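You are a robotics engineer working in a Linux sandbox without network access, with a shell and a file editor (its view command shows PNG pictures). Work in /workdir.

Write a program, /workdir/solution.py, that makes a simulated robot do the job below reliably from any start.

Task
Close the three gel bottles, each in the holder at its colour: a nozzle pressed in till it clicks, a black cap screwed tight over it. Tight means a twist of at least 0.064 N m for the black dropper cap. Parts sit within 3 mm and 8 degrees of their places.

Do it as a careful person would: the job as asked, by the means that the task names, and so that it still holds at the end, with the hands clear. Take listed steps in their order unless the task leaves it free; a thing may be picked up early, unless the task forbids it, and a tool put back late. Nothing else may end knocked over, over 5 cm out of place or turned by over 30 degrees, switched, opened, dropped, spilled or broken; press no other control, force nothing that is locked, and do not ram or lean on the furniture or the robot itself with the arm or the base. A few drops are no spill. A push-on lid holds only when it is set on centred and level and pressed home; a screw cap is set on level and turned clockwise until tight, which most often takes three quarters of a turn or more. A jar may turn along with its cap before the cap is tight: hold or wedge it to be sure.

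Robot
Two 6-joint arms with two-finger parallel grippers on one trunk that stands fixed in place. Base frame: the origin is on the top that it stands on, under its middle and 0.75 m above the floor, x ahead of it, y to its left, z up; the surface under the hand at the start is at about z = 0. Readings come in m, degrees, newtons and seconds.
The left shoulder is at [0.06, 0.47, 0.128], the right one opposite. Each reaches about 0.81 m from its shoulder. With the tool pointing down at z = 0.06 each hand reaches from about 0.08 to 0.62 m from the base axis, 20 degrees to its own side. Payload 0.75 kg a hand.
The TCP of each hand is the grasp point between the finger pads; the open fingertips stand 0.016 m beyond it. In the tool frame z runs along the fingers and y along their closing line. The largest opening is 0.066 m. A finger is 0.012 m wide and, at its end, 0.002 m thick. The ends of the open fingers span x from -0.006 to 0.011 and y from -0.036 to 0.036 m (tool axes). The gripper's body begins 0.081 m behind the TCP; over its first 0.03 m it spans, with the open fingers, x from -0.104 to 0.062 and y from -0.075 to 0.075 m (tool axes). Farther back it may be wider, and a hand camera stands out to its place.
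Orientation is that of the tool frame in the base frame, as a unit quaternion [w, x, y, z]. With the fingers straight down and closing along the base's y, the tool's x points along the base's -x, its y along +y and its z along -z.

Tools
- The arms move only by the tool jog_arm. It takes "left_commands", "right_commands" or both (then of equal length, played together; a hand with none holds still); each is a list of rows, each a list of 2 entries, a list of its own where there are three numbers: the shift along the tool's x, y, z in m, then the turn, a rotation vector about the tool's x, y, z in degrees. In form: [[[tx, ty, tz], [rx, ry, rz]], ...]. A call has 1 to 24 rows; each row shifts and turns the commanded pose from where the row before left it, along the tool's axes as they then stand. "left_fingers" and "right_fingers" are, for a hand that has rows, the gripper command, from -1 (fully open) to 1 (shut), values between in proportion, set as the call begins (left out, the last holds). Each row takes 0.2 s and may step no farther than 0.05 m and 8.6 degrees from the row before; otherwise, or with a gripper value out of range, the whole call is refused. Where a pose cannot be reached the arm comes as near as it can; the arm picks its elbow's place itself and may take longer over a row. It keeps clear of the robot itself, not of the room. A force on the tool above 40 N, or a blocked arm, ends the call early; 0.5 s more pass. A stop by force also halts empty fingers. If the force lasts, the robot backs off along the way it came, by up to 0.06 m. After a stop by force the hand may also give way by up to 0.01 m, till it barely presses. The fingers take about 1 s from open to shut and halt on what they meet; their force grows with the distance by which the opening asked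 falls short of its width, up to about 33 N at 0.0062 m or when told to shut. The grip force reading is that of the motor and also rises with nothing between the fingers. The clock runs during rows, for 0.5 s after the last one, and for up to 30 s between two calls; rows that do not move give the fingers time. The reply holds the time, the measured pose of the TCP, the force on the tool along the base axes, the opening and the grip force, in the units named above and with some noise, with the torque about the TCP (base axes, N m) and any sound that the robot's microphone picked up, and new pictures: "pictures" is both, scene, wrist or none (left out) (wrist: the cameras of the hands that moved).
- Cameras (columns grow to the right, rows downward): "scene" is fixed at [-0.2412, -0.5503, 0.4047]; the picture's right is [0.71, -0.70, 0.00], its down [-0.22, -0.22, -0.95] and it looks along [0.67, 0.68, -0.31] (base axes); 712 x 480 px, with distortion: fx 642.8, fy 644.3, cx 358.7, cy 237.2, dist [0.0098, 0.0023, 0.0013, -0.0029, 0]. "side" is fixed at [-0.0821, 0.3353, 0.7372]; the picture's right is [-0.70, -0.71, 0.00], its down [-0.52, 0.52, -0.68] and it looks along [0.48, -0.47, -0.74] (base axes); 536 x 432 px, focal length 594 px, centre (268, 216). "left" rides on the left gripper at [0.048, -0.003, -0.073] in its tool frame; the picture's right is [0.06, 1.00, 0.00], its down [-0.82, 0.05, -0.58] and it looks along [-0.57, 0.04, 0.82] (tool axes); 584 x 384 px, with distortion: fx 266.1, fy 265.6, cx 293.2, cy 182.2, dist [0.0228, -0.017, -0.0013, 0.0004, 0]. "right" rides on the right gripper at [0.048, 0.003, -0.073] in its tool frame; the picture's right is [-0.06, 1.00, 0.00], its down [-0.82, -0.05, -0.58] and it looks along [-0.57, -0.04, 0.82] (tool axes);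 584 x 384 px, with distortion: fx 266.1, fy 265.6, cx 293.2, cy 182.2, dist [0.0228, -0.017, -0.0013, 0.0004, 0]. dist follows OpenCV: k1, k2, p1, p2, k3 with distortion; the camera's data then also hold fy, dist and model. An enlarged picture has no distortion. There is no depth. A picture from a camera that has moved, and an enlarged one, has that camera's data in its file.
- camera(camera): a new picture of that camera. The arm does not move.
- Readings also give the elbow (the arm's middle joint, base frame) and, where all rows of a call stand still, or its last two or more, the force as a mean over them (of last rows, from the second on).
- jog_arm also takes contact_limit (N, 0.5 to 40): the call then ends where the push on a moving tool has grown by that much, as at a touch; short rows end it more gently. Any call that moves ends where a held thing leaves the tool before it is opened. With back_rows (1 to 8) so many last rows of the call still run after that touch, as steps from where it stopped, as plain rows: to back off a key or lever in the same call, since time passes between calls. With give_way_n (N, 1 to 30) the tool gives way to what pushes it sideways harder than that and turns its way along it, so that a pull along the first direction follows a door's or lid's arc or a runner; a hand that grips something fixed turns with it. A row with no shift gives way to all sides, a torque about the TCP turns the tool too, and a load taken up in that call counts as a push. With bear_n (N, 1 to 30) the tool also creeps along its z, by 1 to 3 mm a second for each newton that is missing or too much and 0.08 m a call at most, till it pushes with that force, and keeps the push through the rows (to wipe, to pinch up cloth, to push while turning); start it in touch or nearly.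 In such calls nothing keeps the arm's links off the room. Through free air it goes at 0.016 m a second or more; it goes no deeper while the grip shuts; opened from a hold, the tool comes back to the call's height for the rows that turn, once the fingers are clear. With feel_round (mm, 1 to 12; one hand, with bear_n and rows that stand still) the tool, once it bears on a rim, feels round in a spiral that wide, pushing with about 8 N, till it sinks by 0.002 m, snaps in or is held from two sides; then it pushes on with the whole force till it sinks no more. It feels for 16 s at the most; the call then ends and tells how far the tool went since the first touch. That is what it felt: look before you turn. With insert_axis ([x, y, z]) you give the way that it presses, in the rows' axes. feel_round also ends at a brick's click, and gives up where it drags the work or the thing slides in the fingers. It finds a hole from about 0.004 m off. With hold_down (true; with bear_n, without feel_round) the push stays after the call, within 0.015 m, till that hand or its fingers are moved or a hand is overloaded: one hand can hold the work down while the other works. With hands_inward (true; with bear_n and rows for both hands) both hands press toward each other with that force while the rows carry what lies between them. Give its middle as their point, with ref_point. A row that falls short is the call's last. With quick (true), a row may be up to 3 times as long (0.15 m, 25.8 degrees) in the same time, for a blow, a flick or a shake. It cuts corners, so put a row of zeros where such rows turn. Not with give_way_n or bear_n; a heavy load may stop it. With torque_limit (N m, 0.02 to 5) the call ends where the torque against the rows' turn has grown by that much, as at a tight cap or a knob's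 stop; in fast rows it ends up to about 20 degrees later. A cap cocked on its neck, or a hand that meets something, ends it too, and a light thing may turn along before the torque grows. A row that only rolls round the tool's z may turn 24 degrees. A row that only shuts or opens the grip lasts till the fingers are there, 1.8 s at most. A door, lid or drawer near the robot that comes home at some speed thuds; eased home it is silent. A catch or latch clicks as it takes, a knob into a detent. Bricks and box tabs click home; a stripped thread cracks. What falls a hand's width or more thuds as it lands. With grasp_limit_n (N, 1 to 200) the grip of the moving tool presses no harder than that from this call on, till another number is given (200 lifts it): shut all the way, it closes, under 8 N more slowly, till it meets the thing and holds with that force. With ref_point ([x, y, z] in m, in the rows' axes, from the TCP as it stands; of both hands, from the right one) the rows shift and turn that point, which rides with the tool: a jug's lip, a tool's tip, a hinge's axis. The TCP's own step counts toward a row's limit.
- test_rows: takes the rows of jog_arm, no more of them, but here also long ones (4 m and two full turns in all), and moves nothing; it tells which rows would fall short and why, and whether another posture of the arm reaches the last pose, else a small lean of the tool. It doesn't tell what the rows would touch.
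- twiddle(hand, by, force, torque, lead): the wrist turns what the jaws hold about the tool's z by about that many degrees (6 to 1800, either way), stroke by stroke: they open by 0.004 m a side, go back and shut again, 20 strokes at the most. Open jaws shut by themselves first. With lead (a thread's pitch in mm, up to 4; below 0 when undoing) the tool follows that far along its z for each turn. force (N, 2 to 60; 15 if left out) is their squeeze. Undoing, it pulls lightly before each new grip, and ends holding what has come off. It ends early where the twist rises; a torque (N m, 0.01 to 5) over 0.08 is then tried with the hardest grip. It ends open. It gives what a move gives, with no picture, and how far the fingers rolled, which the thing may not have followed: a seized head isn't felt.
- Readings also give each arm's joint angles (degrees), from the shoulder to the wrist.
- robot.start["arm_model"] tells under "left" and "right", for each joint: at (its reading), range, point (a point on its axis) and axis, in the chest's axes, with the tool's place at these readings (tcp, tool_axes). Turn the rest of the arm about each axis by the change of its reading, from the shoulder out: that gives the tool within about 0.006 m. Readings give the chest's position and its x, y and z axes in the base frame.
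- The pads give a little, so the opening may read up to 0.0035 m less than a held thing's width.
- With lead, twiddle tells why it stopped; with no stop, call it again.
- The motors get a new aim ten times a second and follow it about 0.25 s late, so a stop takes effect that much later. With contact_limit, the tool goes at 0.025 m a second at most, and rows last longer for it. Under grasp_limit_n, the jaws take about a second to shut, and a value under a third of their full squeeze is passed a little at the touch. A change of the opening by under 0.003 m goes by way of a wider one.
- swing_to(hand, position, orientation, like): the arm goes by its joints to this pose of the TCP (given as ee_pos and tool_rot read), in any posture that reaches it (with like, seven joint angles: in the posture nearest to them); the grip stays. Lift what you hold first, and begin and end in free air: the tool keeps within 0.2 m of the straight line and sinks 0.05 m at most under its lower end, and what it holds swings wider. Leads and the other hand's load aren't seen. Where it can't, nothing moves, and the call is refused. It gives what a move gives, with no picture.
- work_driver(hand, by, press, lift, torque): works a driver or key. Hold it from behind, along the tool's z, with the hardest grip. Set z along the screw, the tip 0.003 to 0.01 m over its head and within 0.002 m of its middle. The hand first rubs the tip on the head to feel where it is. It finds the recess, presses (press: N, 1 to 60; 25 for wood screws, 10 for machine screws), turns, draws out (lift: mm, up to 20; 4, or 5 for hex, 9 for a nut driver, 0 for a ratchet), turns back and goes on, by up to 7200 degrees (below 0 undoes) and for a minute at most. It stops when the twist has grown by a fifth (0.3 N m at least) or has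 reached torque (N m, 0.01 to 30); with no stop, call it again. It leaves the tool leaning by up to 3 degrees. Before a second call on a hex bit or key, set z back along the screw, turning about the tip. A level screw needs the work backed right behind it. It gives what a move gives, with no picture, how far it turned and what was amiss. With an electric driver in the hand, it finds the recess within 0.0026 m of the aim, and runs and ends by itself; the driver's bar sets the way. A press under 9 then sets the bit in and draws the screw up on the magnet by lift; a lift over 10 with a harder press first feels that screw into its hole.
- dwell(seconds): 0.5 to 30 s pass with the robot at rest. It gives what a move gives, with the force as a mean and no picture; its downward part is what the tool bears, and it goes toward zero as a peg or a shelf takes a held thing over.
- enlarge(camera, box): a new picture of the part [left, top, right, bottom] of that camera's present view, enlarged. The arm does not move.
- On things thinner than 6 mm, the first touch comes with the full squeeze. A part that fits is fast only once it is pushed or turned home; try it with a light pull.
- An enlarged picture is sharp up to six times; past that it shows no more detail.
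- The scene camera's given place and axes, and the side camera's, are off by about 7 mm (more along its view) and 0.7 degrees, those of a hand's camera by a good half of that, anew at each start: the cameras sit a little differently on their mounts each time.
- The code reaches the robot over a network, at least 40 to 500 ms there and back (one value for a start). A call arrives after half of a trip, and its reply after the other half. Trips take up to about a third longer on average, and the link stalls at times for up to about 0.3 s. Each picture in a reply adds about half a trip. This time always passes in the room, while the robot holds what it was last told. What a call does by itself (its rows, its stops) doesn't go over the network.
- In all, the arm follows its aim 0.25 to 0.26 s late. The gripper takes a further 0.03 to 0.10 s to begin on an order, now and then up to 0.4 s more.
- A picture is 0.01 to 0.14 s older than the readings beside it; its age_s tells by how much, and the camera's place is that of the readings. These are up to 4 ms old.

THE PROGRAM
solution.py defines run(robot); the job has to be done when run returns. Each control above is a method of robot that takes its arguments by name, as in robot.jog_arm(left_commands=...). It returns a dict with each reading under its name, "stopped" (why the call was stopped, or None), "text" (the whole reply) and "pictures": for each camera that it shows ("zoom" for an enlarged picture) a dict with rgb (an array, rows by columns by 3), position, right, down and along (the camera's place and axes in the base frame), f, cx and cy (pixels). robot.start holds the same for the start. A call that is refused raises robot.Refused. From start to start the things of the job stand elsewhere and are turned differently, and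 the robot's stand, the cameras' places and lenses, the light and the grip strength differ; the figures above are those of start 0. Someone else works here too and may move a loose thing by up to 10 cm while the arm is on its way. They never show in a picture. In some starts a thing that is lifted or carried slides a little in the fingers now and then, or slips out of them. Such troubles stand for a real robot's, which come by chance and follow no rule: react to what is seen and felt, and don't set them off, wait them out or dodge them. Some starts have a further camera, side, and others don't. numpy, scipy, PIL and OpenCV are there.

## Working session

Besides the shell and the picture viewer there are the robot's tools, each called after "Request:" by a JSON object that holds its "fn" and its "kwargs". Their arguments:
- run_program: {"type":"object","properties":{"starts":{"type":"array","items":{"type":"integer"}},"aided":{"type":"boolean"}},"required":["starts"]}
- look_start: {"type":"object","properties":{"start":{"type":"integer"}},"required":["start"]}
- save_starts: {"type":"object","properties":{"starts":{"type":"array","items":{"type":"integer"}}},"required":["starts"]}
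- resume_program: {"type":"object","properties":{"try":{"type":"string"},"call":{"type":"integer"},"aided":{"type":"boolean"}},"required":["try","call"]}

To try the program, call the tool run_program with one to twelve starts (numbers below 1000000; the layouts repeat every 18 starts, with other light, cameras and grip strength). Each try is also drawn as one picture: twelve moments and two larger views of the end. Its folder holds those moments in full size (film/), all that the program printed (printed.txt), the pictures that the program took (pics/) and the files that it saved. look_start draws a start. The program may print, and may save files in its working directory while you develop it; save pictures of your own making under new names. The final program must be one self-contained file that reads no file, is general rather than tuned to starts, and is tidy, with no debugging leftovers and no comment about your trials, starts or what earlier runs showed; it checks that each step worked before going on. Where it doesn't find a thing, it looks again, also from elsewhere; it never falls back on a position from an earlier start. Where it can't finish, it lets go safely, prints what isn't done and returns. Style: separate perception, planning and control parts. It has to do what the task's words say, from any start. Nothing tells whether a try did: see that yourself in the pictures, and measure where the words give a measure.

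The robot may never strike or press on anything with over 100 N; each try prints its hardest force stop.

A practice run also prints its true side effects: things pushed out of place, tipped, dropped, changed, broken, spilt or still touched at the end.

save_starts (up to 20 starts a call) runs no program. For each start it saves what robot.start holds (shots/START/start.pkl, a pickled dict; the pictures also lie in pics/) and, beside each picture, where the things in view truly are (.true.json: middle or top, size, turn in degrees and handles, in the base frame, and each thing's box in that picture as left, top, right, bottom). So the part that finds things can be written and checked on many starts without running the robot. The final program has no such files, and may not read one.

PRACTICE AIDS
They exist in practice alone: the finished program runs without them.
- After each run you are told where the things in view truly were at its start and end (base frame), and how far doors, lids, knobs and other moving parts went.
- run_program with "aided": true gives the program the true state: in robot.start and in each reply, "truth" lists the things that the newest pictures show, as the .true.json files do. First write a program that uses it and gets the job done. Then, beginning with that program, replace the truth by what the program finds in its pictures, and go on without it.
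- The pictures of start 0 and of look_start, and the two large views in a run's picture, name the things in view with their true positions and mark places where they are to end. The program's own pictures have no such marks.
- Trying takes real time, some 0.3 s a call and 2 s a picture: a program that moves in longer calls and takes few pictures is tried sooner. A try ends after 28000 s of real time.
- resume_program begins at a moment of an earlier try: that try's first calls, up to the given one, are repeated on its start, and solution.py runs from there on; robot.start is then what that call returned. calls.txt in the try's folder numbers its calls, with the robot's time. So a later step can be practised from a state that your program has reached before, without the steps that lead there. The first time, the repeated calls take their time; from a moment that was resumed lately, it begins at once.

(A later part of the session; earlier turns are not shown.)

```bash
cd /workdir && ls dev dev/src && wc -l dev/src/* && cat dev/src/00_head* dev/src/10_things*
```

```text
dev:
__pycache__
an1.pkl
an1.py
an1.txt
an2.py
an3.py
an4.py
build.py
cal1.pkl
cal1.py
draw.py
drops.pkl
drops.py
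expo.py
fing1.pkl
fing1.py
fing2.pkl
fing2.py
fk1.py
fr1.py
fr2.npy
fr2.py
geo1.py
geo2.py
geo3.py
geo4.py
geo_b.pkl
geo_z.pkl
hand.pkl
harness.py
lay.py
lay2.py
lib0.py
m.png
m2.png
margins.py
mont.py
mont2.py
o.py
o1.txt
o2.txt
off.py
parts_0.pkl
parts_1.pkl
parts_10.pkl
parts_11.pkl
parts_12.pkl
parts_13.pkl
parts_14.pkl
parts_15.pkl
parts_16.pkl
parts_2.pkl
parts_3.pkl
parts_4.pkl
parts_5.pkl
parts_6.pkl
parts_7.pkl
parts_8.pkl
parts_9.pkl
rect1.py
rect2.py
replay.py
s0.txt
s1.txt
scene0.png
scene1.png
scene2.png
sol.py
solution_019.py
solution_021.py
src
src_v1
src_v2
src_v3
src_v4
src_v5
surveys.py
sv
t.py
t2.py
t_abs.py
t_cal.pkl
t_cal.py
t_drop.py
t_exp.py
t_fall.py
t_geo.py
t_hand.py
t_hand2.py
t_lag.py
t_noz.py
t_parts.py
t_plan.py
t_reg.py
t_route.py
t_slack.py
t_sur.py
vis0.py
x1.py
x2.py
x3.py
x4.py
x5.py
x6.py
xc.py
xlog.py
zoomchk.py

dev/src:
00_head.py
10_things.py
20_perception.py
30_planning.py
40_control.py
50_job.py
   177 dev/src/00_head.py
   313 dev/src/10_things.py
   735 dev/src/20_perception.py
   369 dev/src/30_planning.py
   200 dev/src/40_control.py
   487 dev/src/50_job.py
  2281 total
"""Close three gel bottles: stand each in its pocket, click a nozzle in, screw a cap on.

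Parts of this file: geometry, perception, planning, control, and the job that ties them together.
Lengths are in metres and angles in radians unless a name says otherwise.
"""
import contextlib
import copy
import itertools
from collections import Counter
from dataclasses import dataclass, field, replace

import cv2
import numpy as np
from scipy import ndimage
from scipy.spatial.transform import Rotation

cv2.setNumThreads(1)

MM = 1e-3
DEG = np.pi / 180
SIDES = ("left", "right")
COLOURS = ("red", "green", "blue")


# ======================================================================================
# Geometry
# ======================================================================================

UP = np.array([0.0, 0.0, 1.0])
DOWN = np.diag([-1.0, 1.0, -1.0])


def unit(v):
    return v / np.maximum(np.linalg.norm(v, axis=-1, keepdims=True), 1e-12)


def turn(vector):
    """Rotation matrices of rotation vectors."""
    vector = np.asarray(vector, float)
    return Rotation.from_rotvec(vector.reshape(-1, 3)).as_matrix().reshape(vector.shape[:-1] + (3, 3))


def turn_vector(matrix):
    return Rotation.from_matrix(matrix).as_rotvec()


def about(axis, angle):
    """Rotation matrices about the x, y or z axis (0, 1, 2)."""
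    angle = np.asarray(angle, float)
    i, j = (axis + 1) % 3, (axis + 2) % 3
    out = np.zeros(angle.shape + (3, 3))
    out[..., axis, axis] = 1
    out[..., i, i] = out[..., j, j] = np.cos(angle)
    out[..., j, i] = np.sin(angle)
    out[..., i, j] = -out[..., j, i]
    return out


def frame(rotation=np.eye(3), position=(0, 0, 0)):
    """Homogeneous transforms; both arguments may be stacks."""
    rotation, position = np.asarray(rotation, float), np.asarray(position, float)
    out = np.zeros(np.broadcast_shapes(rotation.shape[:-2], position.shape[:-1]) + (4, 4))
    out[..., :3, :3] = rotation
    out[..., :3, 3] = position
    out[..., 3, 3] = 1
    return out


def level_frame(x, y, z, yaw=0.0):
    return frame(about(2, yaw), (x, y, z))


def inverse(pose):
    back = np.swapaxes(pose[..., :3, :3], -1, -2)
    return frame(back, -(back @ pose[..., :3, 3, None])[..., 0])


def apply(pose, points):
    """Points carried by a pose, or by each pose of a stack."""
    points = np.asarray(points, float)
    if pose.ndim == 2:
        return points @ pose[:3, :3].T + pose[:3, 3]
    return points @ np.swapaxes(pose[..., :3, :3], -1, -2) + pose[..., None, :3, 3]


def shifted(pose, offset):
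    out = pose.copy()
    out[..., :3, 3] += offset
    return out


def nudged(pose, step, centre=None):
    """A pose shifted by step[:3] and turned by step[3:] about a centre (base axes)."""
    centre = pose[:3, 3] if centre is None else centre
    rotation = turn(step[3:])
    return frame(rotation @ pose[:3, :3], centre + rotation @ (pose[:3, 3] - centre) + step[:3])


def difference(pose, base):
    """The step that nudges base into pose."""
    return np.r_[pose[:3, 3] - base[:3, 3], turn_vector(pose[:3, :3] @ base[:3, :3].T)]


def heading(pose):
    return np.arctan2(pose[1, 0], pose[0, 0])


def lean(pose):
    """Angle between a pose's z axis and the vertical."""
    return np.arccos(np.clip(pose[..., 2, 2], -1, 1))


def wrap(angle, period=2 * np.pi):
    return (angle + period / 2) % period - period / 2


def align(a, b):
    """The least rotation that takes direction a to direction b."""
    normal = np.cross(a, b)
    return turn(unit(normal) * np.arctan2(np.linalg.norm(normal), a @ b))


class Chain:
    """Kinematics of one arm: waist, shoulder, elbow and a three-joint wrist."""

    JOINTS = [0, 1, 3, 4, 5, 6]

    def __init__(self, start, side):
        model = start["arm_model"][side]
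        chest = frame(np.array(start["chest axes"]).T, start["chest position"])
        points = apply(chest, np.array(model["point"])[self.JOINTS])
        at = np.array(model["at"])[self.JOINTS] * DEG
        self.limits = np.array(model["range"])[self.JOINTS] * DEG
        self.sign = np.sign(model["axis"][0][2])
        self.shoulder = points[1]
        self.upper = about(1, -at[1]) @ about(2, -self.sign * at[0]) @ (points[2] - points[1]) * (1, 0, 1)
        self.fore = np.linalg.norm(points[4] - points[2])
        self.hand = np.linalg.norm(apply(chest, model["tcp"]) - points[4])

    def links(self, q):
        """Tool pose, elbow, wrist and joint axes at the joint angles q (one set or a stack)."""
        q = np.asarray(q, float)
        waist = about(2, self.sign * q[..., 0])
        upper = waist @ about(1, q[..., 1])
        fore = upper @ about(1, q[..., 2])
        roll = fore @ about(2, self.sign * q[..., 3])
        tool = roll @ about(1, q[..., 4]) @ about(2, self.sign * q[..., 5])
        elbow = self.shoulder + upper @ self.upper
        wrist = elbow + fore[..., 2] * self.fore
        axes = np.stack([self.sign * waist[..., 2], waist[..., 1], waist[..., 1],
                         self.sign * fore[..., 2], roll[..., 1], self.sign * tool[..., 2]], -2)
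        return frame(tool, wrist + tool[..., 2] * self.hand), elbow, wrist, axes

    def pose(self, q):
        return self.links(q)[0]

    def jacobian(self, q, point):
        """How a point that rides on the tool moves with each joint."""
        _, elbow, wrist, axes = self.links(q)
        return np.cross(axes, point - np.array([self.shoulder, self.shoulder, elbow, wrist, wrist, wrist])).T

    def joints(self, pose):
        """Joint angles for tool poses, elbow up and wrist bent down; NaN where out of reach."""
        wrist = pose[..., :3, 3] - pose[..., :3, 2] * self.hand - self.shoulder
        azimuth = np.arctan2(wrist[..., 1], wrist[..., 0])
        span, upper = np.linalg.norm(wrist, axis=-1), np.linalg.norm(self.upper)
        offset = np.arctan2(self.upper[0], self.upper[2])
        with np.errstate(invalid="ignore"):
            bend = np.arccos((span ** 2 - upper ** 2 - self.fore ** 2) / (2 * upper * self.fore))
        rise = np.arctan2(self.fore * np.sin(bend), upper + self.fore * np.cos(bend))
        shoulder = np.arccos(wrist[..., 2] / span) - rise - offset
        elbow = bend + offset
        rest = about(1, -shoulder - elbow) @ about(2, -azimuth) @ pose[..., :3, :3]
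        return np.stack([self.sign * azimuth, shoulder, elbow,
                         self.sign * np.arctan2(rest[..., 1, 2], rest[..., 0, 2]),
                         np.arccos(np.clip(rest[..., 2, 2], -1, 1)),
                         self.sign * np.arctan2(rest[..., 2, 1], -rest[..., 2, 0])], -1)


# ======================================================================================
# The things of the job
# ======================================================================================

BOARD_SIZE, BOARD_TOP = (0.5, 0.26), 0.009
RACK_SIZE, RACK_TOP, RACK_AHEAD = (0.132, 0.027), 0.021, 0.080
RACK_HOLES, RACK_FLOOR = (-0.048, 0.0, 0.048), 0.012
HOLDER_SIZE, HOLDER_TOP = (0.192, 0.064), 0.035
POCKET_ALONG = {"green": -0.062, "red": 0.0, "blue": 0.062}
POCKET_ACROSS, POCKET_WIDTH, POCKET_FLOOR = 0.0037, 0.0363, 0.015
DOT_ACROSS, DOT_RADIUS = -0.0234, 0.0065
LEAFLET_SIZE, LEAFLET_FOOT, LEAFLET_SLOPE = (0.42, 0.297), 0.007, 60 * DEG

# How a surface looks: brightness of a wall, extra brightness when it faces up, strength of its colour.
WHITE, BLACK, PAINT, BORE = (0.6, 0.4, 0), (0.05, 0, 0), (0.55, 0, 1), (0.3, 0, 0)
BACKGROUND = (0.58, 0, 0)

# Weights of red, green and blue that bring out a step in brightness or in a colour.
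BRIGHT = np.array([0.2, 0.3, 0.5])
TINT = {"red": np.array([0.42, -0.45, -0.12]), "green": np.array([-0.45, 0.42, -0.12]),
        "blue": np.array([-0.45, -0.12, 0.42]), None: np.zeros(3)}
GREY_ON_WOOD = np.array([-0.45, 0.08, 0.62])
ANY_STEP = np.zeros(3)


def ring(z, half_x, half_y=None, corner=None, centre=(0, 0)):
    """Corners of a level circle or rounded rectangle, anticlockwise."""
    half_y = half_x if half_y is None else half_y
    corner = half_x if corner is None else corner
    angle = (np.arange(32) + 0.5) * np.pi / 16
    way = np.c_[np.cos(angle), np.sin(angle)]
    flat = np.sign(way) * (half_x - corner, half_y - corner) + way * corner * 1.003 + centre
    return np.c_[flat, np.full(32, z)]


def rectangle(z, size, centre=(0, 0)):
    return np.c_[np.array([(-1, -1), (1, -1), (1, 1), (-1, 1)]) * size / 2 + centre, np.full(4, z)]


def along(corners, spacing):
    """Evenly spaced points on a line through corners, with their tangents and the stretch they lie on."""
    steps = np.diff(corners, axis=0)
    ends = np.r_[0, np.cumsum(np.linalg.norm(steps, axis=1))]
    count = max(1, round(ends[-1] / spacing))
    at = (np.arange(count) + 0.5) * ends[-1] / count
    stretch = np.searchsorted(ends, at) - 1
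    tangents = unit(steps[stretch])
    return corners[stretch] + tangents * (at - ends[stretch])[:, None], tangents, stretch


@dataclass
class Edges:
    """Points on a model's edges, with the colour step from the right of each edge to its left (zero: any step)."""
    points: np.ndarray
    tangents: np.ndarray
    steps: np.ndarray

    def __getitem__(self, chosen):
        return Edges(self.points[chosen], self.tangents[chosen], self.steps[chosen])

    def __add__(self, other):
        return Edges(np.vstack([self.points, other.points]), np.vstack([self.tangents, other.tangents]),
                     np.vstack([self.steps, other.steps]))

    @property
    def strengths(self):
        return np.where(self.steps.any(1), np.linalg.norm(self.steps, axis=1), 0.6)

    def contrast(self, steps):
        """How much of the steps seen at these points is of the kind expected."""
        return np.where(self.steps.any(1), (steps * unit(self.steps)).sum(-1), np.linalg.norm(steps, axis=-1))


def outline(corners, spacing, step, closed=True):
    points, tangents, _ = along(np.vstack([corners, corners[:1]]) if closed else corners, spacing)
    return Edges(points, tangents, np.tile(step, (len(points), 1)))


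class Solid:
    """A union of convex pieces, each spanned by two rings, that can predict its edges in a picture."""

    def __init__(self, spacing, pieces):
        self.looks = np.array([look for _, _, look in pieces] + [BACKGROUND])
        self.corners = np.array([np.vstack(piece[:2]) for piece in pieces])
        normals, offsets, samples = [], [], []
        for index, (low, high, _) in enumerate(pieces):
            walls = unit(np.cross(np.roll(low, -1, 0) - low, high - low))
            normals.append(np.vstack([walls, -UP, UP]))
            offsets.append(np.r_[(walls * low).sum(1), -low[0, 2], high[0, 2]])
            first = index * (len(low) + 2)
            for lid, corners in enumerate((low, high), len(low)):
                points, tangents, wall = along(np.vstack([corners, corners[:1]]), spacing)
                samples += [(*sample, first + k, first + lid, True) for *sample, k in zip(points, tangents, wall)]
            for k in range(len(low)):
                points, tangents, _ = along(np.array([low[k], high[k]]), spacing)
                samples += [(*sample, first + k, first + (k - 1) % len(low), False)
                            for sample in zip(points, tangents)]
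        self.normals, self.offsets = np.array(normals, np.float32), np.array(offsets, np.float32)
        self.points, self.tangents, self.face_a, self.face_b, self.sharp = map(np.array, zip(*samples))

    def cast(self, eye, targets, up):
        """For rays from the eye to targets: the share of the way to the first hit, and how the hit looks."""
        rates = self.normals @ (targets - eye).T.astype(np.float32)
        room = (self.offsets - self.normals @ eye - 0.03 * MM).astype(np.float32)
        with np.errstate(divide="ignore", invalid="ignore"):
            shares = room[..., None] / rates
        entries = np.where(rates < 0, shares, -np.inf)
        entry = entries.max(1)
        entry[entry > np.where(rates > 0, shares, np.inf).min(1)] = np.inf
        piece, ray = entry.argmin(0), np.arange(len(targets))
        facing = np.maximum(self.normals[piece, entries[piece, :, ray].argmax(1)] @ up, 0)
        look = self.looks[np.where(np.isfinite(entry[piece, ray]), piece, -1)]
        return entry[piece, ray], np.c_[look[:, 0] + look[:, 1] * facing, look[:, 2]]

    def contours(self, eye, up):
        """The edges that show from a place, whatever the light; eye and up are given in the solid's frame."""
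        front = (self.normals @ eye > self.offsets).ravel()
        a, b = front[self.face_a], front[self.face_b]
        chosen = np.flatnonzero(np.where(self.sharp, a | b, a != b))
        chosen = chosen[self.cast(eye, self.points[chosen], up)[0] > 0.997]
        chosen = chosen[np.abs((unit(eye - self.points[chosen]) * self.tangents[chosen]).sum(1)) < 0.95]
        return Edges(self.points[chosen], self.tangents[chosen], np.zeros((len(chosen), 3)))

    def edges(self, eye, up, colour):
        """The contours that stand out under a light from above."""
        edges = self.contours(eye, up)
        across = 0.3 * MM * unit(np.cross(eye - edges.points, edges.tangents))
        left, right = np.split(self.cast(eye, np.vstack([edges.points + across, edges.points - across]), up)[1], 2)
        step, size = left - right, np.abs(left - right) @ (1, 0.5)
        edges.steps = (step[:, :1] * BRIGHT + step[:, 1:] * TINT[colour]) / np.maximum(size, 0.4)[:, None]
        return edges[size > 0.15]


def turned(look, *sections):
    """Pieces of a round body from sections (low z, low radius, high z, high radius) in millimetres."""
    return [(ring(z0 * MM, r0 * MM), ring(z1 * MM, r1 * MM), look) for z0, r0, z1, r1 in sections]


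def squared(look, *levels):
    """Pieces of a body with a rounded square section from levels (z, half width, corner radius) in millimetres."""
    rings = [ring(z * MM, half * MM, half * MM, corner * MM) for z, half, corner in levels]
    return [(low, high, look) for low, high in zip(rings, rings[1:])]


@dataclass(eq=False)
class Kind:
    """A sort of part. Its frame has the origin under its foot and z along its axis."""
    name: str
    solid: Solid
    length: float
    radius: float
    bulk: float             # height of the middle of its bulk
    seat: float             # height of its foot over the bottle's, once it is in place
    mouth: float            # how far above its seat it enters the close fit
    loose: float            # how far above its seat it rests before it is fastened
    detail: float           # size of the smallest feature that tells where it is
    sure: float             # score above which a fit needs no second opinion
    width: float            # where the fingers hold it
    held_openings: tuple    # the range in which the opening reads in a sound grip
    squeeze: float          # newtons
    grip_heights: tuple     # for a grip along its axis, and for one from the side
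    makeshifts: tuple       # height and width of other places to hold it by
    lying: float            # its tilt when it lies on a flat floor
    rights_itself: float    # a tilt at which it may be let go and still comes to stand
    square: bool = False


def nozzle_pieces(z):
    return turned(WHITE, (z, 5, z + 2.5, 6.2), (z + 2.5, 6.2, z + 9, 6.2), (z + 9, 8.75, z + 11.5, 8.75),
                  (z + 11.5, 7, z + 20, 7), (z + 20, 3.8, z + 32, 1.6))


BOTTLE_PIECES = (squared(PAINT, (0, 15, 1.9), (2, 17, 3.9), (55.4, 17, 3.9), (57.4, 15, 1.9))
                 + turned(PAINT, (57.4, 14.7, 62, 11)) + turned(WHITE, (62, 9.5, 76, 9.5)))
LABELS = apply(frame(about(2, np.arange(4) * np.pi / 2) @ about(0, np.pi / 2)),
               rectangle(17 * MM, (25.2 * MM, 20.2 * MM), (0, 38.5 * MM)))
BOTTLE = Kind(
    "bottle", Solid(3 * MM, BOTTLE_PIECES + turned(BORE, (70, 6.5, 76.1, 6.5))),
    length=76 * MM, radius=17 * MM, bulk=30 * MM, seat=0.0, mouth=20 * MM, loose=0.0, detail=2 * MM, sure=0.8,
    width=34 * MM, held_openings=(15 * MM, 47 * MM), squeeze=20, grip_heights=(44 * MM, 34 * MM),
    makeshifts=((11 * MM, 34 * MM), (22 * MM, 34 * MM), (47 * MM, 34 * MM), (70 * MM, 19 * MM)),
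    lying=90 * DEG, rights_itself=0.0, square=True)
NOZZLE = Kind(
    "nozzle", Solid(1.5 * MM, nozzle_pieces(0)),
    length=32 * MM, radius=8.75 * MM, bulk=13 * MM, seat=67 * MM, mouth=9 * MM, loose=5 * MM, detail=1 * MM, sure=0.68,
    width=14 * MM, held_openings=(10.5 * MM, 18 * MM), squeeze=200, grip_heights=(18.8 * MM, 18.4 * MM),
    makeshifts=(), lying=101.6 * DEG, rights_itself=8 * DEG)
CAP = Kind(
    "cap", Solid(2.2 * MM, turned(BLACK, (0, 12.9, 25, 12.9), (25, 12.9, 27.1, 12), (27.1, 12, 28, 10),
                                  (28, 8.45, 41, 7.3), (41, 7.3, 43, 6))),
    length=43 * MM, radius=12.9 * MM, bulk=17 * MM, seat=63 * MM, mouth=15 * MM, loose=4 * MM, detail=1.8 * MM,
    sure=0.92, width=25.8 * MM, held_openings=(12 * MM, 28 * MM), squeeze=20, grip_heights=(12 * MM, 14 * MM),
    makeshifts=((6 * MM, 25.8 * MM), (21 * MM, 25.8 * MM), (36 * MM, 15.6 * MM)), lying=90 * DEG, rights_itself=0.0)
KINDS = (BOTTLE, NOZZLE, CAP)
NOZZLE_HOLE = outline(ring(NOZZLE.length, 0.7 * MM), 0.25 * MM, -1.5 * BRIGHT)
BOTTLE_WITH_NOZZLE = replace(BOTTLE, solid=Solid(2 * MM, BOTTLE_PIECES + nozzle_pieces(NOZZLE.seat / MM)))


@dataclass(eq=False)
class Part:
    kind: Kind
    colour: str
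    pose: np.ndarray
    score: float = 0.0
    sunk: float = 0.0       # how much of it, from the foot up, is hidden in something else
    shaded: bool = False    # a nozzle in the hand's shadow, darker or brighter than what is around it

    @property
    def middle(self):
        return apply(self.pose, UP * self.kind.bulk)

    @property
    def upright(self):
        return lean(self.pose) < 8 * DEG

    def edges(self, view, pose):
        """Its edges in a view, were it at a pose."""
        eye, up, solid = apply(inverse(pose), view.eye), pose[2, :3], self.kind.solid
        edges = solid.contours(eye, up) if self.shaded else solid.edges(eye, up, self.colour)
        if self.shaded and unit(eye - UP * NOZZLE.length)[2] > 0.6:
            edges = edges + NOZZLE_HOLE
        for label in LABELS if self.kind.square else []:
            if unit(eye - label.mean(0)) @ unit(label.mean(0) * (1, 1, 0)) > 0.3:
                edges = edges + outline(label, 4 * MM, -TINT[self.colour])
        return edges[edges.points[:, 2] >= self.sunk]

    def __str__(self):
        return f"{self.colour} {self.kind.name}" if self.colour else self.kind.name


@dataclass
class Scene:
    """What is known of the room. The fixtures' frames lie on the table, z up."""
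    holder: np.ndarray
    board: np.ndarray = None
    leaflet: np.ndarray = None
    loose: list = field(default_factory=list)
    stacks: dict = field(default_factory=lambda: {colour: [] for colour in COLOURS})
    vacant: list = field(default_factory=list)      # places where a part was looked for in vain
    blocked: list = field(default_factory=list)     # places where a part could not be put down

    @property
    def parts(self):
        return sum(self.stacks.values(), self.loose)

    def seat(self, kind, colour):
        """Where a part belongs in the stack of a colour."""
        return self.holder @ level_frame(POCKET_ALONG[colour], POCKET_ACROSS, POCKET_FLOOR + kind.seat)

    def lacking(self, kind):
        """The colours whose stack is ready for a part of this kind."""
        return [colour for colour, stack in self.stacks.items() if len(stack) == KINDS.index(kind)]

    def seated(self, part):
        """The colour of the stack on which a loose part already stands, if any."""
        for colour in self.lacking(part.kind):
            x, y, z = apply(inverse(self.seat(part.kind, colour)), part.pose[:3, 3])
            if part.colour in (None, colour) and part.upright and np.hypot(x, y) < 6 * MM and abs(z) < 10 * MM:
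                return colour
        return None

    def missing(self, held=None):
        """Kind, colour and number of the parts whose places are not known."""
        known = [(part.kind, part.colour) for part in self.parts + [held] if part]
        needed = [(BOTTLE, colour, 1) for colour in COLOURS] + [(CAP, None, 3), (NOZZLE, None, 3)]
        return [(kind, colour, count - known.count((kind, colour))) for kind, colour, count in needed
                if known.count((kind, colour)) < count]

    def move_holder(self, pose):
        for part in sum(self.stacks.values(), []):
            part.pose = pose @ inverse(self.holder) @ part.pose
        self.holder = pose

    def floor(self, point):
        """Height of what an upright part would stand on at a point."""
        x, y, _ = apply(inverse(self.holder), point)
        if abs(x) < HOLDER_SIZE[0] / 2 and abs(y) < HOLDER_SIZE[1] / 2:
            gaps = np.abs(x - np.array(list(POCKET_ALONG.values()))).min(), abs(y - POCKET_ACROSS)
            return POCKET_FLOOR if max(gaps) < POCKET_WIDTH / 2 else HOLDER_TOP
        x, y, _ = apply(inverse(self.board), point)
        if np.hypot(np.abs(x - np.array(RACK_HOLES)).min(), y - RACK_AHEAD) < 5 * MM:
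            return RACK_FLOOR
        if abs(x) < RACK_SIZE[0] / 2 and abs(y - RACK_AHEAD) < RACK_SIZE[1] / 2:
            return RACK_TOP
        return BOARD_TOP if abs(x) < BOARD_SIZE[0] / 2 and abs(y) < BOARD_SIZE[1] / 2 else 0.0


LEAFLET_FACE = frame(about(0, LEAFLET_SLOPE), (0, 0, LEAFLET_FOOT))
LEAFLET_CORNERS = apply(LEAFLET_FACE, rectangle(0, LEAFLET_SIZE, (0, LEAFLET_SIZE[1] / 2)))

FIXTURE_EDGES = {
    "holder": sum((outline(rectangle(HOLDER_TOP, (POCKET_WIDTH,) * 2, (x, POCKET_ACROSS)), 4 * MM, -BRIGHT)
                   + outline(ring(HOLDER_TOP, DOT_RADIUS, centre=(x, DOT_ACROSS)), 2.5 * MM, TINT[colour])
                   for colour, x in POCKET_ALONG.items()),
                  outline(rectangle(HOLDER_TOP, HOLDER_SIZE), 4 * MM, ANY_STEP)),
    "board": sum((outline(ring(RACK_TOP, 6.8 * MM, centre=(x, RACK_AHEAD)), 4 * MM, -BRIGHT) for x in RACK_HOLES),
                 outline(rectangle(BOARD_TOP, BOARD_SIZE), 8 * MM, GREY_ON_WOOD)),
    "leaflet": outline(LEAFLET_CORNERS[[3, 0, 1, 2]], 12 * MM, BRIGHT, closed=False),
}

# One finger in the tool frame, y counted outward from the fingertip: the corners that outline it in
# the hand's camera, and rectangles (z, x from, x to, y from, y to) that enclose it.
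FINGER_OUTLINE = np.array([(-19.5, 4.7, -36), (-1.7, 0, 15.6), (8.2, 0, 15.6), (8.2, 2, 15.6), (13.4, 12.8, -10)]) * MM
FINGER_SECTIONS = np.array([(15.6, -2, 8.2, 0, 2), (-10, -11, 13.4, 2.3, 13), (-45, -23, 24, 5.5, 27),
                            (-70, -23, 24, 7, 27)]) * MM
WIDE_OPEN = 0.066
GRIP_DEPTH = 11.6 * MM      # a held part's axis crosses the fingers this far beyond the TCP


def finger(points, opening, side):
    return (points + (0, opening / 2, 0)) * (1, side, 1)
```

```bash
cd /workdir && sed -n 1,420p dev/src/20_perception*
```

```text
# ======================================================================================
# Perception
# ======================================================================================

def tool_reading(reply, side):
    w, x, y, z = reply[f"{side}_tool_rot"]
    return frame(Rotation.from_quat([x, y, z, w]).as_matrix(), reply[f"{side}_ee_pos"])


def rigid(pose):
    return frame(Rotation.from_matrix(pose[:3, :3]).as_matrix(), pose[:3, 3])


class View:
    """A hand camera's picture. Its pose starts as the stated one and is corrected by an ArmModel."""

    def __init__(self, reply, side):
        picture = reply["pictures"][side]
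        self.side, self.opening = side, reply[f"{side}_opening"]
        self.image = cv2.GaussianBlur(np.asarray(picture["rgb"], np.float32), (0, 0), 0.7)
        self.focal = np.array([picture["f"], picture.get("fy", picture["f"])])
        self.centre = np.array([picture["cx"], picture["cy"]]) - 0.5
        self.distortion = picture.get("dist", np.zeros(5))
        self.stated = rigid(frame(np.array([picture[axis] for axis in ("right", "down", "along")]).T,
                                  picture["position"]))
        self.stated_mount = inverse(tool_reading(reply, side)) @ self.stated
        self.pose, self.tool, self.joints = self.stated, None, None
        self.clear = np.ones(self.image.shape[:2], np.uint8)

    @property
    def eye(self):
        return self.pose[:3, 3]

    def moved(self, pose):
        """The same picture, taken to be seen from another pose."""
        other = copy.copy(self)
        other.pose = pose
        return other

    def distort(self, flat):
        k1, k2, p1, p2 = self.distortion[:4]
        x, y = flat[..., 0], flat[..., 1]
        r2 = np.minimum(x * x + y * y, 2.2)
        gain = 1 + r2 * (k1 + k2 * r2)
        return np.stack([x * (gain + 2 * p1 * y) + p2 * (r2 + 2 * x * x),
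                         y * (gain + 2 * p2 * x) + p1 * (r2 + 2 * y * y)], -1)

    def project(self, points):
        local = (points - self.eye) @ self.pose[:3, :3]
        return self.distort(local[..., :2] / np.maximum(local[..., 2:], 1e-3)) * self.focal + self.centre

    def on_plane(self, pixels, z):
        flat = seen = (np.asarray(pixels, float) - self.centre) / self.focal
        for _ in range(3):
            flat = flat + seen - self.distort(flat)
        rays = np.concatenate([flat, np.ones_like(flat[..., :1])], -1) @ self.pose[:3, :3].T
        return self.eye + rays * (z - self.eye[2]) / np.minimum(rays[..., 2:], -0.05)

    def scale(self, point):
        """Pixels per metre at a point."""
        return self.focal[0] / max((point - self.eye) @ self.pose[:3, 2], 0.02)

    def slopes(self, points, normals):
        """How far points move along picture normals for each metre that they move in the room."""
        local = (points - self.eye) @ self.pose[:3, :3]
        depth, across = np.maximum(local[:, 2:], 1e-3), normals * self.focal
        return (np.c_[across, -(across * local[:, :2] / depth).sum(1)] / depth) @ self.pose[:3, :3].T

    def sample(self, layer, pixels):
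        """Values of a layer at a table of pixels; zero outside the picture."""
        return cv2.remap(layer, pixels.astype(np.float32), None, cv2.INTER_LINEAR)

    def sees(self, pixels):
        column, row = np.moveaxis(np.rint(np.clip(pixels, -1, 1e4)).astype(int), -1, 0)
        rows, columns = self.clear.shape
        inside = (column > 0) & (column < columns - 1) & (row > 0) & (row < rows - 1)
        return inside & (self.clear[row * inside, column * inside] > 0)

    def cover(self, layer, points, margin=0):
        """Clear the part of a layer that the convex hull of some points hides."""
        hull = cv2.convexHull(np.int32(np.clip(self.project(points), -2e4, 2e4)))
        cv2.fillConvexPoly(layer, hull, 0)
        if margin:
            cv2.polylines(layer, [hull], True, 0, 2 * margin)

    def without(self, hulls, margin=2):
        """The same picture, with what these convex hulls hide left out."""
        other = copy.copy(self)
        other.clear = self.clear.copy()
        for points in hulls:
            self.cover(other.clear, points, margin)
        return other

    def edge_pixels(self, pose, edges):
        """Where edges lie in the picture, and the normals that point to their right."""
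        points = apply(pose, edges.points)
        pixels = self.project(points)
        way = unit(self.project(points + 1e-4 * edges.tangents @ pose[:3, :3].T) - pixels)
        return pixels, np.c_[-way[:, 1], way[:, 0]]


@dataclass
class Matches:
    """Model points, and for each the line in a picture that it should lie on."""
    points: np.ndarray
    pixels: np.ndarray
    normals: np.ndarray
    weights: np.ndarray
    reach: float

    def errors(self, view, pose):
        return ((view.project(apply(pose, self.points)) - self.pixels) * self.normals).sum(1)

    def equations(self, view, pose, centre):
        """Normal equations for a step (see nudged) of the model about a centre."""
        points, errors = apply(pose, self.points), self.errors(view, pose)
        slopes = view.slopes(points, self.normals)
        rows = np.c_[slopes, np.cross(points - centre, slopes)]
        weighted = rows.T * (self.weights / (1 + (4 * errors / self.reach) ** 2) ** 1.5 / 0.6 ** 2)
        return weighted @ rows, weighted @ errors


def match(view, pose, edges, reach):
    """Look across each edge, up to reach pixels either way, for the colour step that it should show."""
    pixels, normals = view.edge_pixels(pose, edges)
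    offsets = np.arange(-reach - 1, reach + 1.01, 0.5)
    seen = view.sees(pixels)
    pixels, normals, edges = pixels[seen], normals[seen], edges[seen]
    if not seen.any():
        return Matches(edges.points, pixels, normals, np.zeros(0), reach)
    lines = pixels[:, None] + offsets[:, None] * normals[:, None]
    colours = view.sample(view.image, lines)
    drop = edges.contrast(((colours[:, :-2] - colours[:, 2:]) / (colours.mean(1, keepdims=True) + 10))
                          .swapaxes(0, 1)).T * edges.strengths[:, None]
    before, here, after, offsets = drop[:, :-2], drop[:, 1:-1], drop[:, 2:], offsets[2:-2]
    peaks = (here >= before) & (here > after) & (here > 0.01) & view.sees(lines[:, 2:-2])
    merit = peaks * np.sqrt(np.abs(here)) * np.exp(-1.4 * (offsets / reach) ** 2)
    best = np.arange(len(pixels)), merit.argmax(1)
    bend = np.minimum(before - 2 * here + after, -1e-9)[best]
    offset = peaks[best] * (offsets[best[1]] + 0.25 * (before - after)[best] / bend)
    weights = peaks[best] * np.minimum(1, here[best] / 0.05)
    return Matches(edges.points, pixels + offset[:, None] * normals, normals, weights, reach)


def support(view, pose, edges, width, shifts=np.zeros((1, 3))):
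    """How well a picture bears out edges, for each shift of the model: (sum of agreement, sum of weight)."""
    if not len(edges.points):
        return np.zeros((2, len(shifts)))
    points = apply(pose, edges.points)
    pixels = view.project(points + shifts[:, None])
    across = view.edge_pixels(pose, edges)[1] * max(1.0, width * view.scale(points.mean(0)))
    left, right = view.sample(view.image, pixels - across), view.sample(view.image, pixels + across)
    contrast = edges.contrast((left - right) / (left + right + 20))
    weights = view.sees(pixels) * edges.strengths
    return np.array([(np.tanh(contrast / 0.07) * weights).sum(1), weights.sum(1)])


def spread(shift, tilt, rise=None, spin=None):
    """Weights that hold a fitted pose near its first guess, from the deviations that are expected."""
    deviations = [shift, shift, shift if rise is None else rise, tilt, tilt, tilt if spin is None else spin]
    return np.diag(np.array(deviations) ** -2.0)


def fit(pose, centre, edges_in, views, firmness, reaches):
    """Move a model till its edges lie on those in the pictures. Reaches are in metres, from wide to fine."""
    first, pivot = pose @ frame(position=centre), frame(position=centre)
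    for reach in reaches:
        found = [match(view, pose, edges_in(view, pose), max(2.0, reach * view.scale(apply(pose, centre))))
                 for view in views]
        for _ in range(3):
            normal, pull = firmness.copy(), firmness @ difference(pose @ pivot, first)
            for view, matches in zip(views, found):
                more_normal, more_pull = matches.equations(view, pose, apply(pose, centre))
                normal, pull = normal + more_normal, pull + more_pull
            pose = nudged(pose, -np.linalg.solve(normal, pull), apply(pose, centre))
    return pose


# --------------------------------------------------------------------------------------
# Where the hands truly are
# --------------------------------------------------------------------------------------

FINGER_CORNERS = np.array([(x, y, z) for z, *span in FINGER_SECTIONS for x in span[:2] for y in span[2:]])


def finger_edges(opening):
    return sum((outline(finger(FINGER_OUTLINE, opening, side)[k:k + 2], 2 * MM, side * BRIGHT, closed=False)
                for side in (1, -1) for k in (0, 1, 3)), Edges(*np.zeros((3, 0, 3))))


class ArmModel:
    """Tells where a hand and its camera truly are from the motors' readings.

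    The errors are an offset for each joint and the sag of shoulder, elbow and wrist under their load.
    """

    ERROR_SPREAD = np.array([0.7, 0.7, 0.7, 2, 2, 4, 0.5, 0.5, 0.3]) * DEG
    MOUNT_SPREAD = np.array([4 * MM] * 3 + [0.4 * DEG] * 3)

    def __init__(self, start, side):
        self.chain = Chain(start, side)
        self.errors, self.mount_error = np.zeros(9), np.zeros(6)
        self.stated_mount = View(start, side).stated_mount

    @property
    def mount(self):
        return nudged(self.stated_mount, self.mount_error)

    def misreading(self, q, errors):
        tool, elbow, wrist, axes = self.chain.links(q)
        load = 0.4 * tool[..., :3, 3] + 0.6 * wrist
        levers = [(np.cross(UP, load - pivot) * axes[..., joint, :]).sum(-1) / usual
                  for joint, pivot, usual in ((1, self.chain.shoulder, 0.3), (2, elbow, 0.25), (4, wrist, 0.08))]
        sag = errors[..., 6:] * (np.stack(levers, -1) - (1, 1, 0))
        return errors[..., :6] + sag @ np.eye(6)[[1, 2, 4]]

    def true_joints(self, q):
        return q + self.misreading(q, self.errors)

    def pose(self, q):
        return self.chain.pose(self.true_joints(q))

    def joints(self, pose):
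        """The readings at which the tool truly has a pose; NaN where it is out of reach."""
        true = self.chain.joints(pose)
        return true - self.misreading(true - self.errors[:6], self.errors)

    def camera_slopes(self, q):
        """How the camera's pose changes with the errors and the mount's error."""
        errors = self.errors + 1e-5 * np.eye(9)
        tool = self.pose(q)
        cameras = list(self.chain.pose(q + self.misreading(q, errors)) @ self.mount)
        cameras += [tool @ nudged(self.mount, 1e-5 * step) for step in np.eye(6)]
        return np.array([difference(camera, tool @ self.mount) for camera in cameras]).T / 1e-5

    def place(self, view):
        """Give a view its true pose and leave the fingers out of it."""
        view.joints = self.chain.joints(view.stated @ inverse(self.stated_mount))
        view.tool = self.pose(view.joints)
        view.pose = view.tool @ self.mount
        view.clear[:] = 1
        for side in (1, -1):
            view.cover(view.clear, apply(view.tool, finger(FINGER_CORNERS, view.opening, side)), 3)
        return view

    def find_mount(self, views):
        """Fit the camera's place on the hand to the open fingers, which stay put while the room passes by."""
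        self.stated_mount = rigid(np.mean([view.stated_mount for view in views], 0))
        still = views[0].moved(self.stated_mount)
        still.image = np.median([view.image for view in views], 0).astype(np.float32)
        still.clear = np.ones_like(still.clear)
        edges, eye = finger_edges(WIDE_OPEN), self.stated_mount[:3, 3]
        shifts = lattice(15 * MM, 15 * MM, 2.5 * MM)
        hand = frame(position=shifts[support(still, np.eye(4), edges, 2 * MM, shifts)[0].argmax()])
        hand = fit(hand, eye, lambda *_: edges, [still], spread(5 * MM, 0.4 * DEG), np.array([3, 2, 1, 0.5]) * MM)
        self.mount_error = difference(inverse(hand) @ self.stated_mount, self.stated_mount)
        return match(still.moved(self.mount), np.eye(4), edges, 2)


def lattice(across, up, spacing):
    """Shifts on a grid that spans so far either way."""
    flat, rise = (np.arange(-int(span / spacing + 1e-6), span / spacing + 1e-6) * spacing for span in (across, up))
    return np.stack(np.meshgrid(flat, flat, rise), -1).reshape(-1, 3)


class Calibration:
    """Adjusts both arm models and the fixtures' places together, so that all the pictures agree."""

    WOBBLE = np.array([0.3 * MM] * 3 + [0.05 * DEG] * 3)
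    FLAT = [0, 1, 5]

    def __init__(self, models, views):
        self.models, self.views, self.places = models, views, {}
        self.wobble = np.zeros((len(views), 6))
        self.fingers = {side: model.find_mount([view for view in views if view.side == side])
                        for side, model in models.items()}
        for view in views:
            models[view.side].place(view)

    def step(self, sightings):
        """One Gauss-Newton step. sightings holds, for each view, a dict of Matches by fixture."""
        names, arms = list(self.places), list(self.models.values())
        first_place = 15 * len(arms)
        first_view = first_place + 3 * len(names)
        values = np.concatenate([np.r_[arm.errors, arm.mount_error] for arm in arms]
                                + [np.zeros(3 * len(names)), self.wobble.ravel()])
        firmness = np.concatenate([ArmModel.ERROR_SPREAD, ArmModel.MOUNT_SPREAD] * len(arms)
                                  + [np.ones(3 * len(names))] + [self.WOBBLE] * len(self.views)) ** -2.0
        normal, pull = np.diag(firmness), firmness * values

        def add(equations, slopes):
            normal[:] += slopes.T @ equations[0] @ slopes
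            pull[:] += slopes.T @ equations[1]

        for index, (view, sighting) in enumerate(zip(self.views, sightings)):
            model, camera = self.models[view.side], np.zeros((6, len(values)))
            camera[:, 15 * arms.index(model):][:, :15] = model.camera_slopes(view.joints)
            camera[:, first_view + 6 * index:][:, :6] = np.eye(6)
            for name, matches in sighting.items():
                slopes, column = -camera, first_place + 3 * names.index(name)
                slopes[self.FLAT, column + np.arange(3)] = 1
                slopes[:3, column + 2] = np.cross(UP, view.eye - self.places[name][:3, 3])
                add(matches.equations(view, self.places[name], view.eye), slopes)
        for index, (side, model) in enumerate(self.models.items()):
            view = next(view for view in self.views if view.side == side).moved(model.mount)
            add(self.fingers[side].equations(view, np.eye(4), view.eye), -np.eye(6, len(values), 15 * index + 9))

        values = values - np.linalg.solve(normal, pull)
        for model, own in zip(arms, values[:first_place].reshape(-1, 15)):
            model.errors, model.mount_error = own[:9], own[9:]
        for name, own in zip(names, values[first_place:first_view].reshape(-1, 3)):
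            self.places[name] = nudged(self.places[name], own @ np.eye(6)[self.FLAT])
        self.wobble = values[first_view:].reshape(-1, 6)
        for view, wobble in zip(self.views, self.wobble):
            model = self.models[view.side]
            view.pose = nudged(model.pose(view.joints) @ model.mount, wobble)

    def sight(self, reaches):
        return [{name: match(view, self.places[name], FIXTURE_EDGES[name], reach) for name, reach in reaches.items()}
                for view in self.views]

    def solve(self):
        """The scene's fixtures, or None if the pictures cannot be made to agree."""
        pairs = holder_dots(self.views)
        if not pairs:
            return None
        self.places["holder"] = pairs[0].holder
        for reach in (200, 60, 20, 8):
            self.step([{"holder": dot_matches([pair for pair in pairs if pair.view is view], reach)}
                       for view in self.views])
        for reach in (8, 6, 4, 3):
            self.step(self.sight({"holder": reach}))
        self.places["board"] = find_board(self.views)
        for reach in (12, 10, 8, 6, 4, 3, 2.5, 2, 2):
            self.step(self.sight({"holder": min(reach, 4), "board": reach}))
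        if self.agreement() < 0.6:
            return None
        return Scene(self.places["holder"], self.places["board"], find_leaflet(self.views, self.places["board"]))

    def agreement(self):
        """The least share of a fixture's edges that lie where they should, among the views that show much of it."""
        shares = [np.mean((np.abs(matches.errors(view, self.places[name])) < 1) & (matches.weights > 0))
                  for view, sighting in zip(self.views, self.sight({"holder": 2, "board": 2}))
                  for name, matches in sighting.items() if len(matches.points) > 60]
        return np.percentile(shares, 15) if shares else 0.0


# --------------------------------------------------------------------------------------
# Fixtures
# --------------------------------------------------------------------------------------

def painted(image):
    """Masks of the red, green and blue pixels."""
    hue, strength, value = cv2.split(cv2.cvtColor(image, cv2.COLOR_RGB2HSV))
    return {"red": ((hue < 16) | (hue > 335)) & (strength > 0.27) & (value > 55),
            "green": (hue > 75) & (hue < 160) & (strength > 0.22) & (value > 35),
            "blue": (hue > 198) & (hue < 240) & (strength > 0.27) & (value > 45)}


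@dataclass
class DotPair:
    view: View
    holder: np.ndarray
    points: np.ndarray
    pixels: np.ndarray


def holder_dots(views):
    """Pairs of coloured dots, spaced as on the holder, that agree on where it stands."""
    pairs = []
    for view in views:
        dots = []
        for colour, mask in painted(view.image).items():
            _, _, stats, centres = cv2.connectedComponentsWithStats(mask * view.clear)
            for (_, _, width, height, count), pixel in zip(stats[1:], centres[1:]):
                if count > max(12, 0.55 * width * height):
                    spot, right, below = view.on_plane(pixel + np.array([(0, 0), (1, 0), (0, 1)]), HOLDER_TOP)
                    area = count * np.linalg.norm(np.cross(right - spot, below - spot))
                    if 0.45 < area / (np.pi * DOT_RADIUS ** 2) < 1.7:
                        dots.append((np.array([POCKET_ALONG[colour], DOT_ACROSS, HOLDER_TOP]), pixel, spot))
        for pair in itertools.combinations(dots, 2):
            points, pixels, spots = map(np.array, zip(*pair))
            span = points[1, 0] - points[0, 0]
            if span and abs(np.linalg.norm(spots[1] - spots[0]) / abs(span) - 1) < 0.13:
                way = (spots[1] - spots[0]) / span
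                rotation = about(2, np.arctan2(way[1], way[0]))
                pairs.append(DotPair(view, frame(rotation, spots.mean(0) - rotation @ points.mean(0)), points, pixels))

    def agree(a, b):
        step = difference(a.holder, b.holder)
        return np.linalg.norm(step[:3]) < 0.05 and abs(step[5]) < 15 * DEG

    return max(([pair] + [other for other in pairs if other is not pair and agree(pair, other)] for pair in pairs),
               key=len, default=[])


def dot_matches(pairs, reach):
    points = np.reshape([pair.points for pair in pairs], (-1, 3)).repeat(2, 0)
    pixels = np.reshape([pair.pixels for pair in pairs], (-1, 2)).repeat(2, 0)
    return Matches(points, pixels, np.tile(np.eye(2), (2 * len(pairs), 1)), np.ones(len(points)), reach)


CELL = 4 * MM
GROUND = np.stack(np.meshgrid(np.arange(-0.04, 0.68, CELL), np.arange(-0.52, 0.52, CELL), [0.0], indexing="ij"),
                  -1)[:, :, 0]


def vote(views, layers, points, doubt=0.5):
    """The mean of each view's layer at a table of points, over the views that see them."""
    total, count = 0.0, doubt
    for view, layer in zip(views, layers):
        pixels = view.project(points)
        seen = view.sees(pixels).reshape(points.shape[:2] + (1,) * (layer.ndim - 2))
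        total, count = total + view.sample(layer, pixels) * seen, count + seen
    return np.float32(total / count)


def greyness(view):
```

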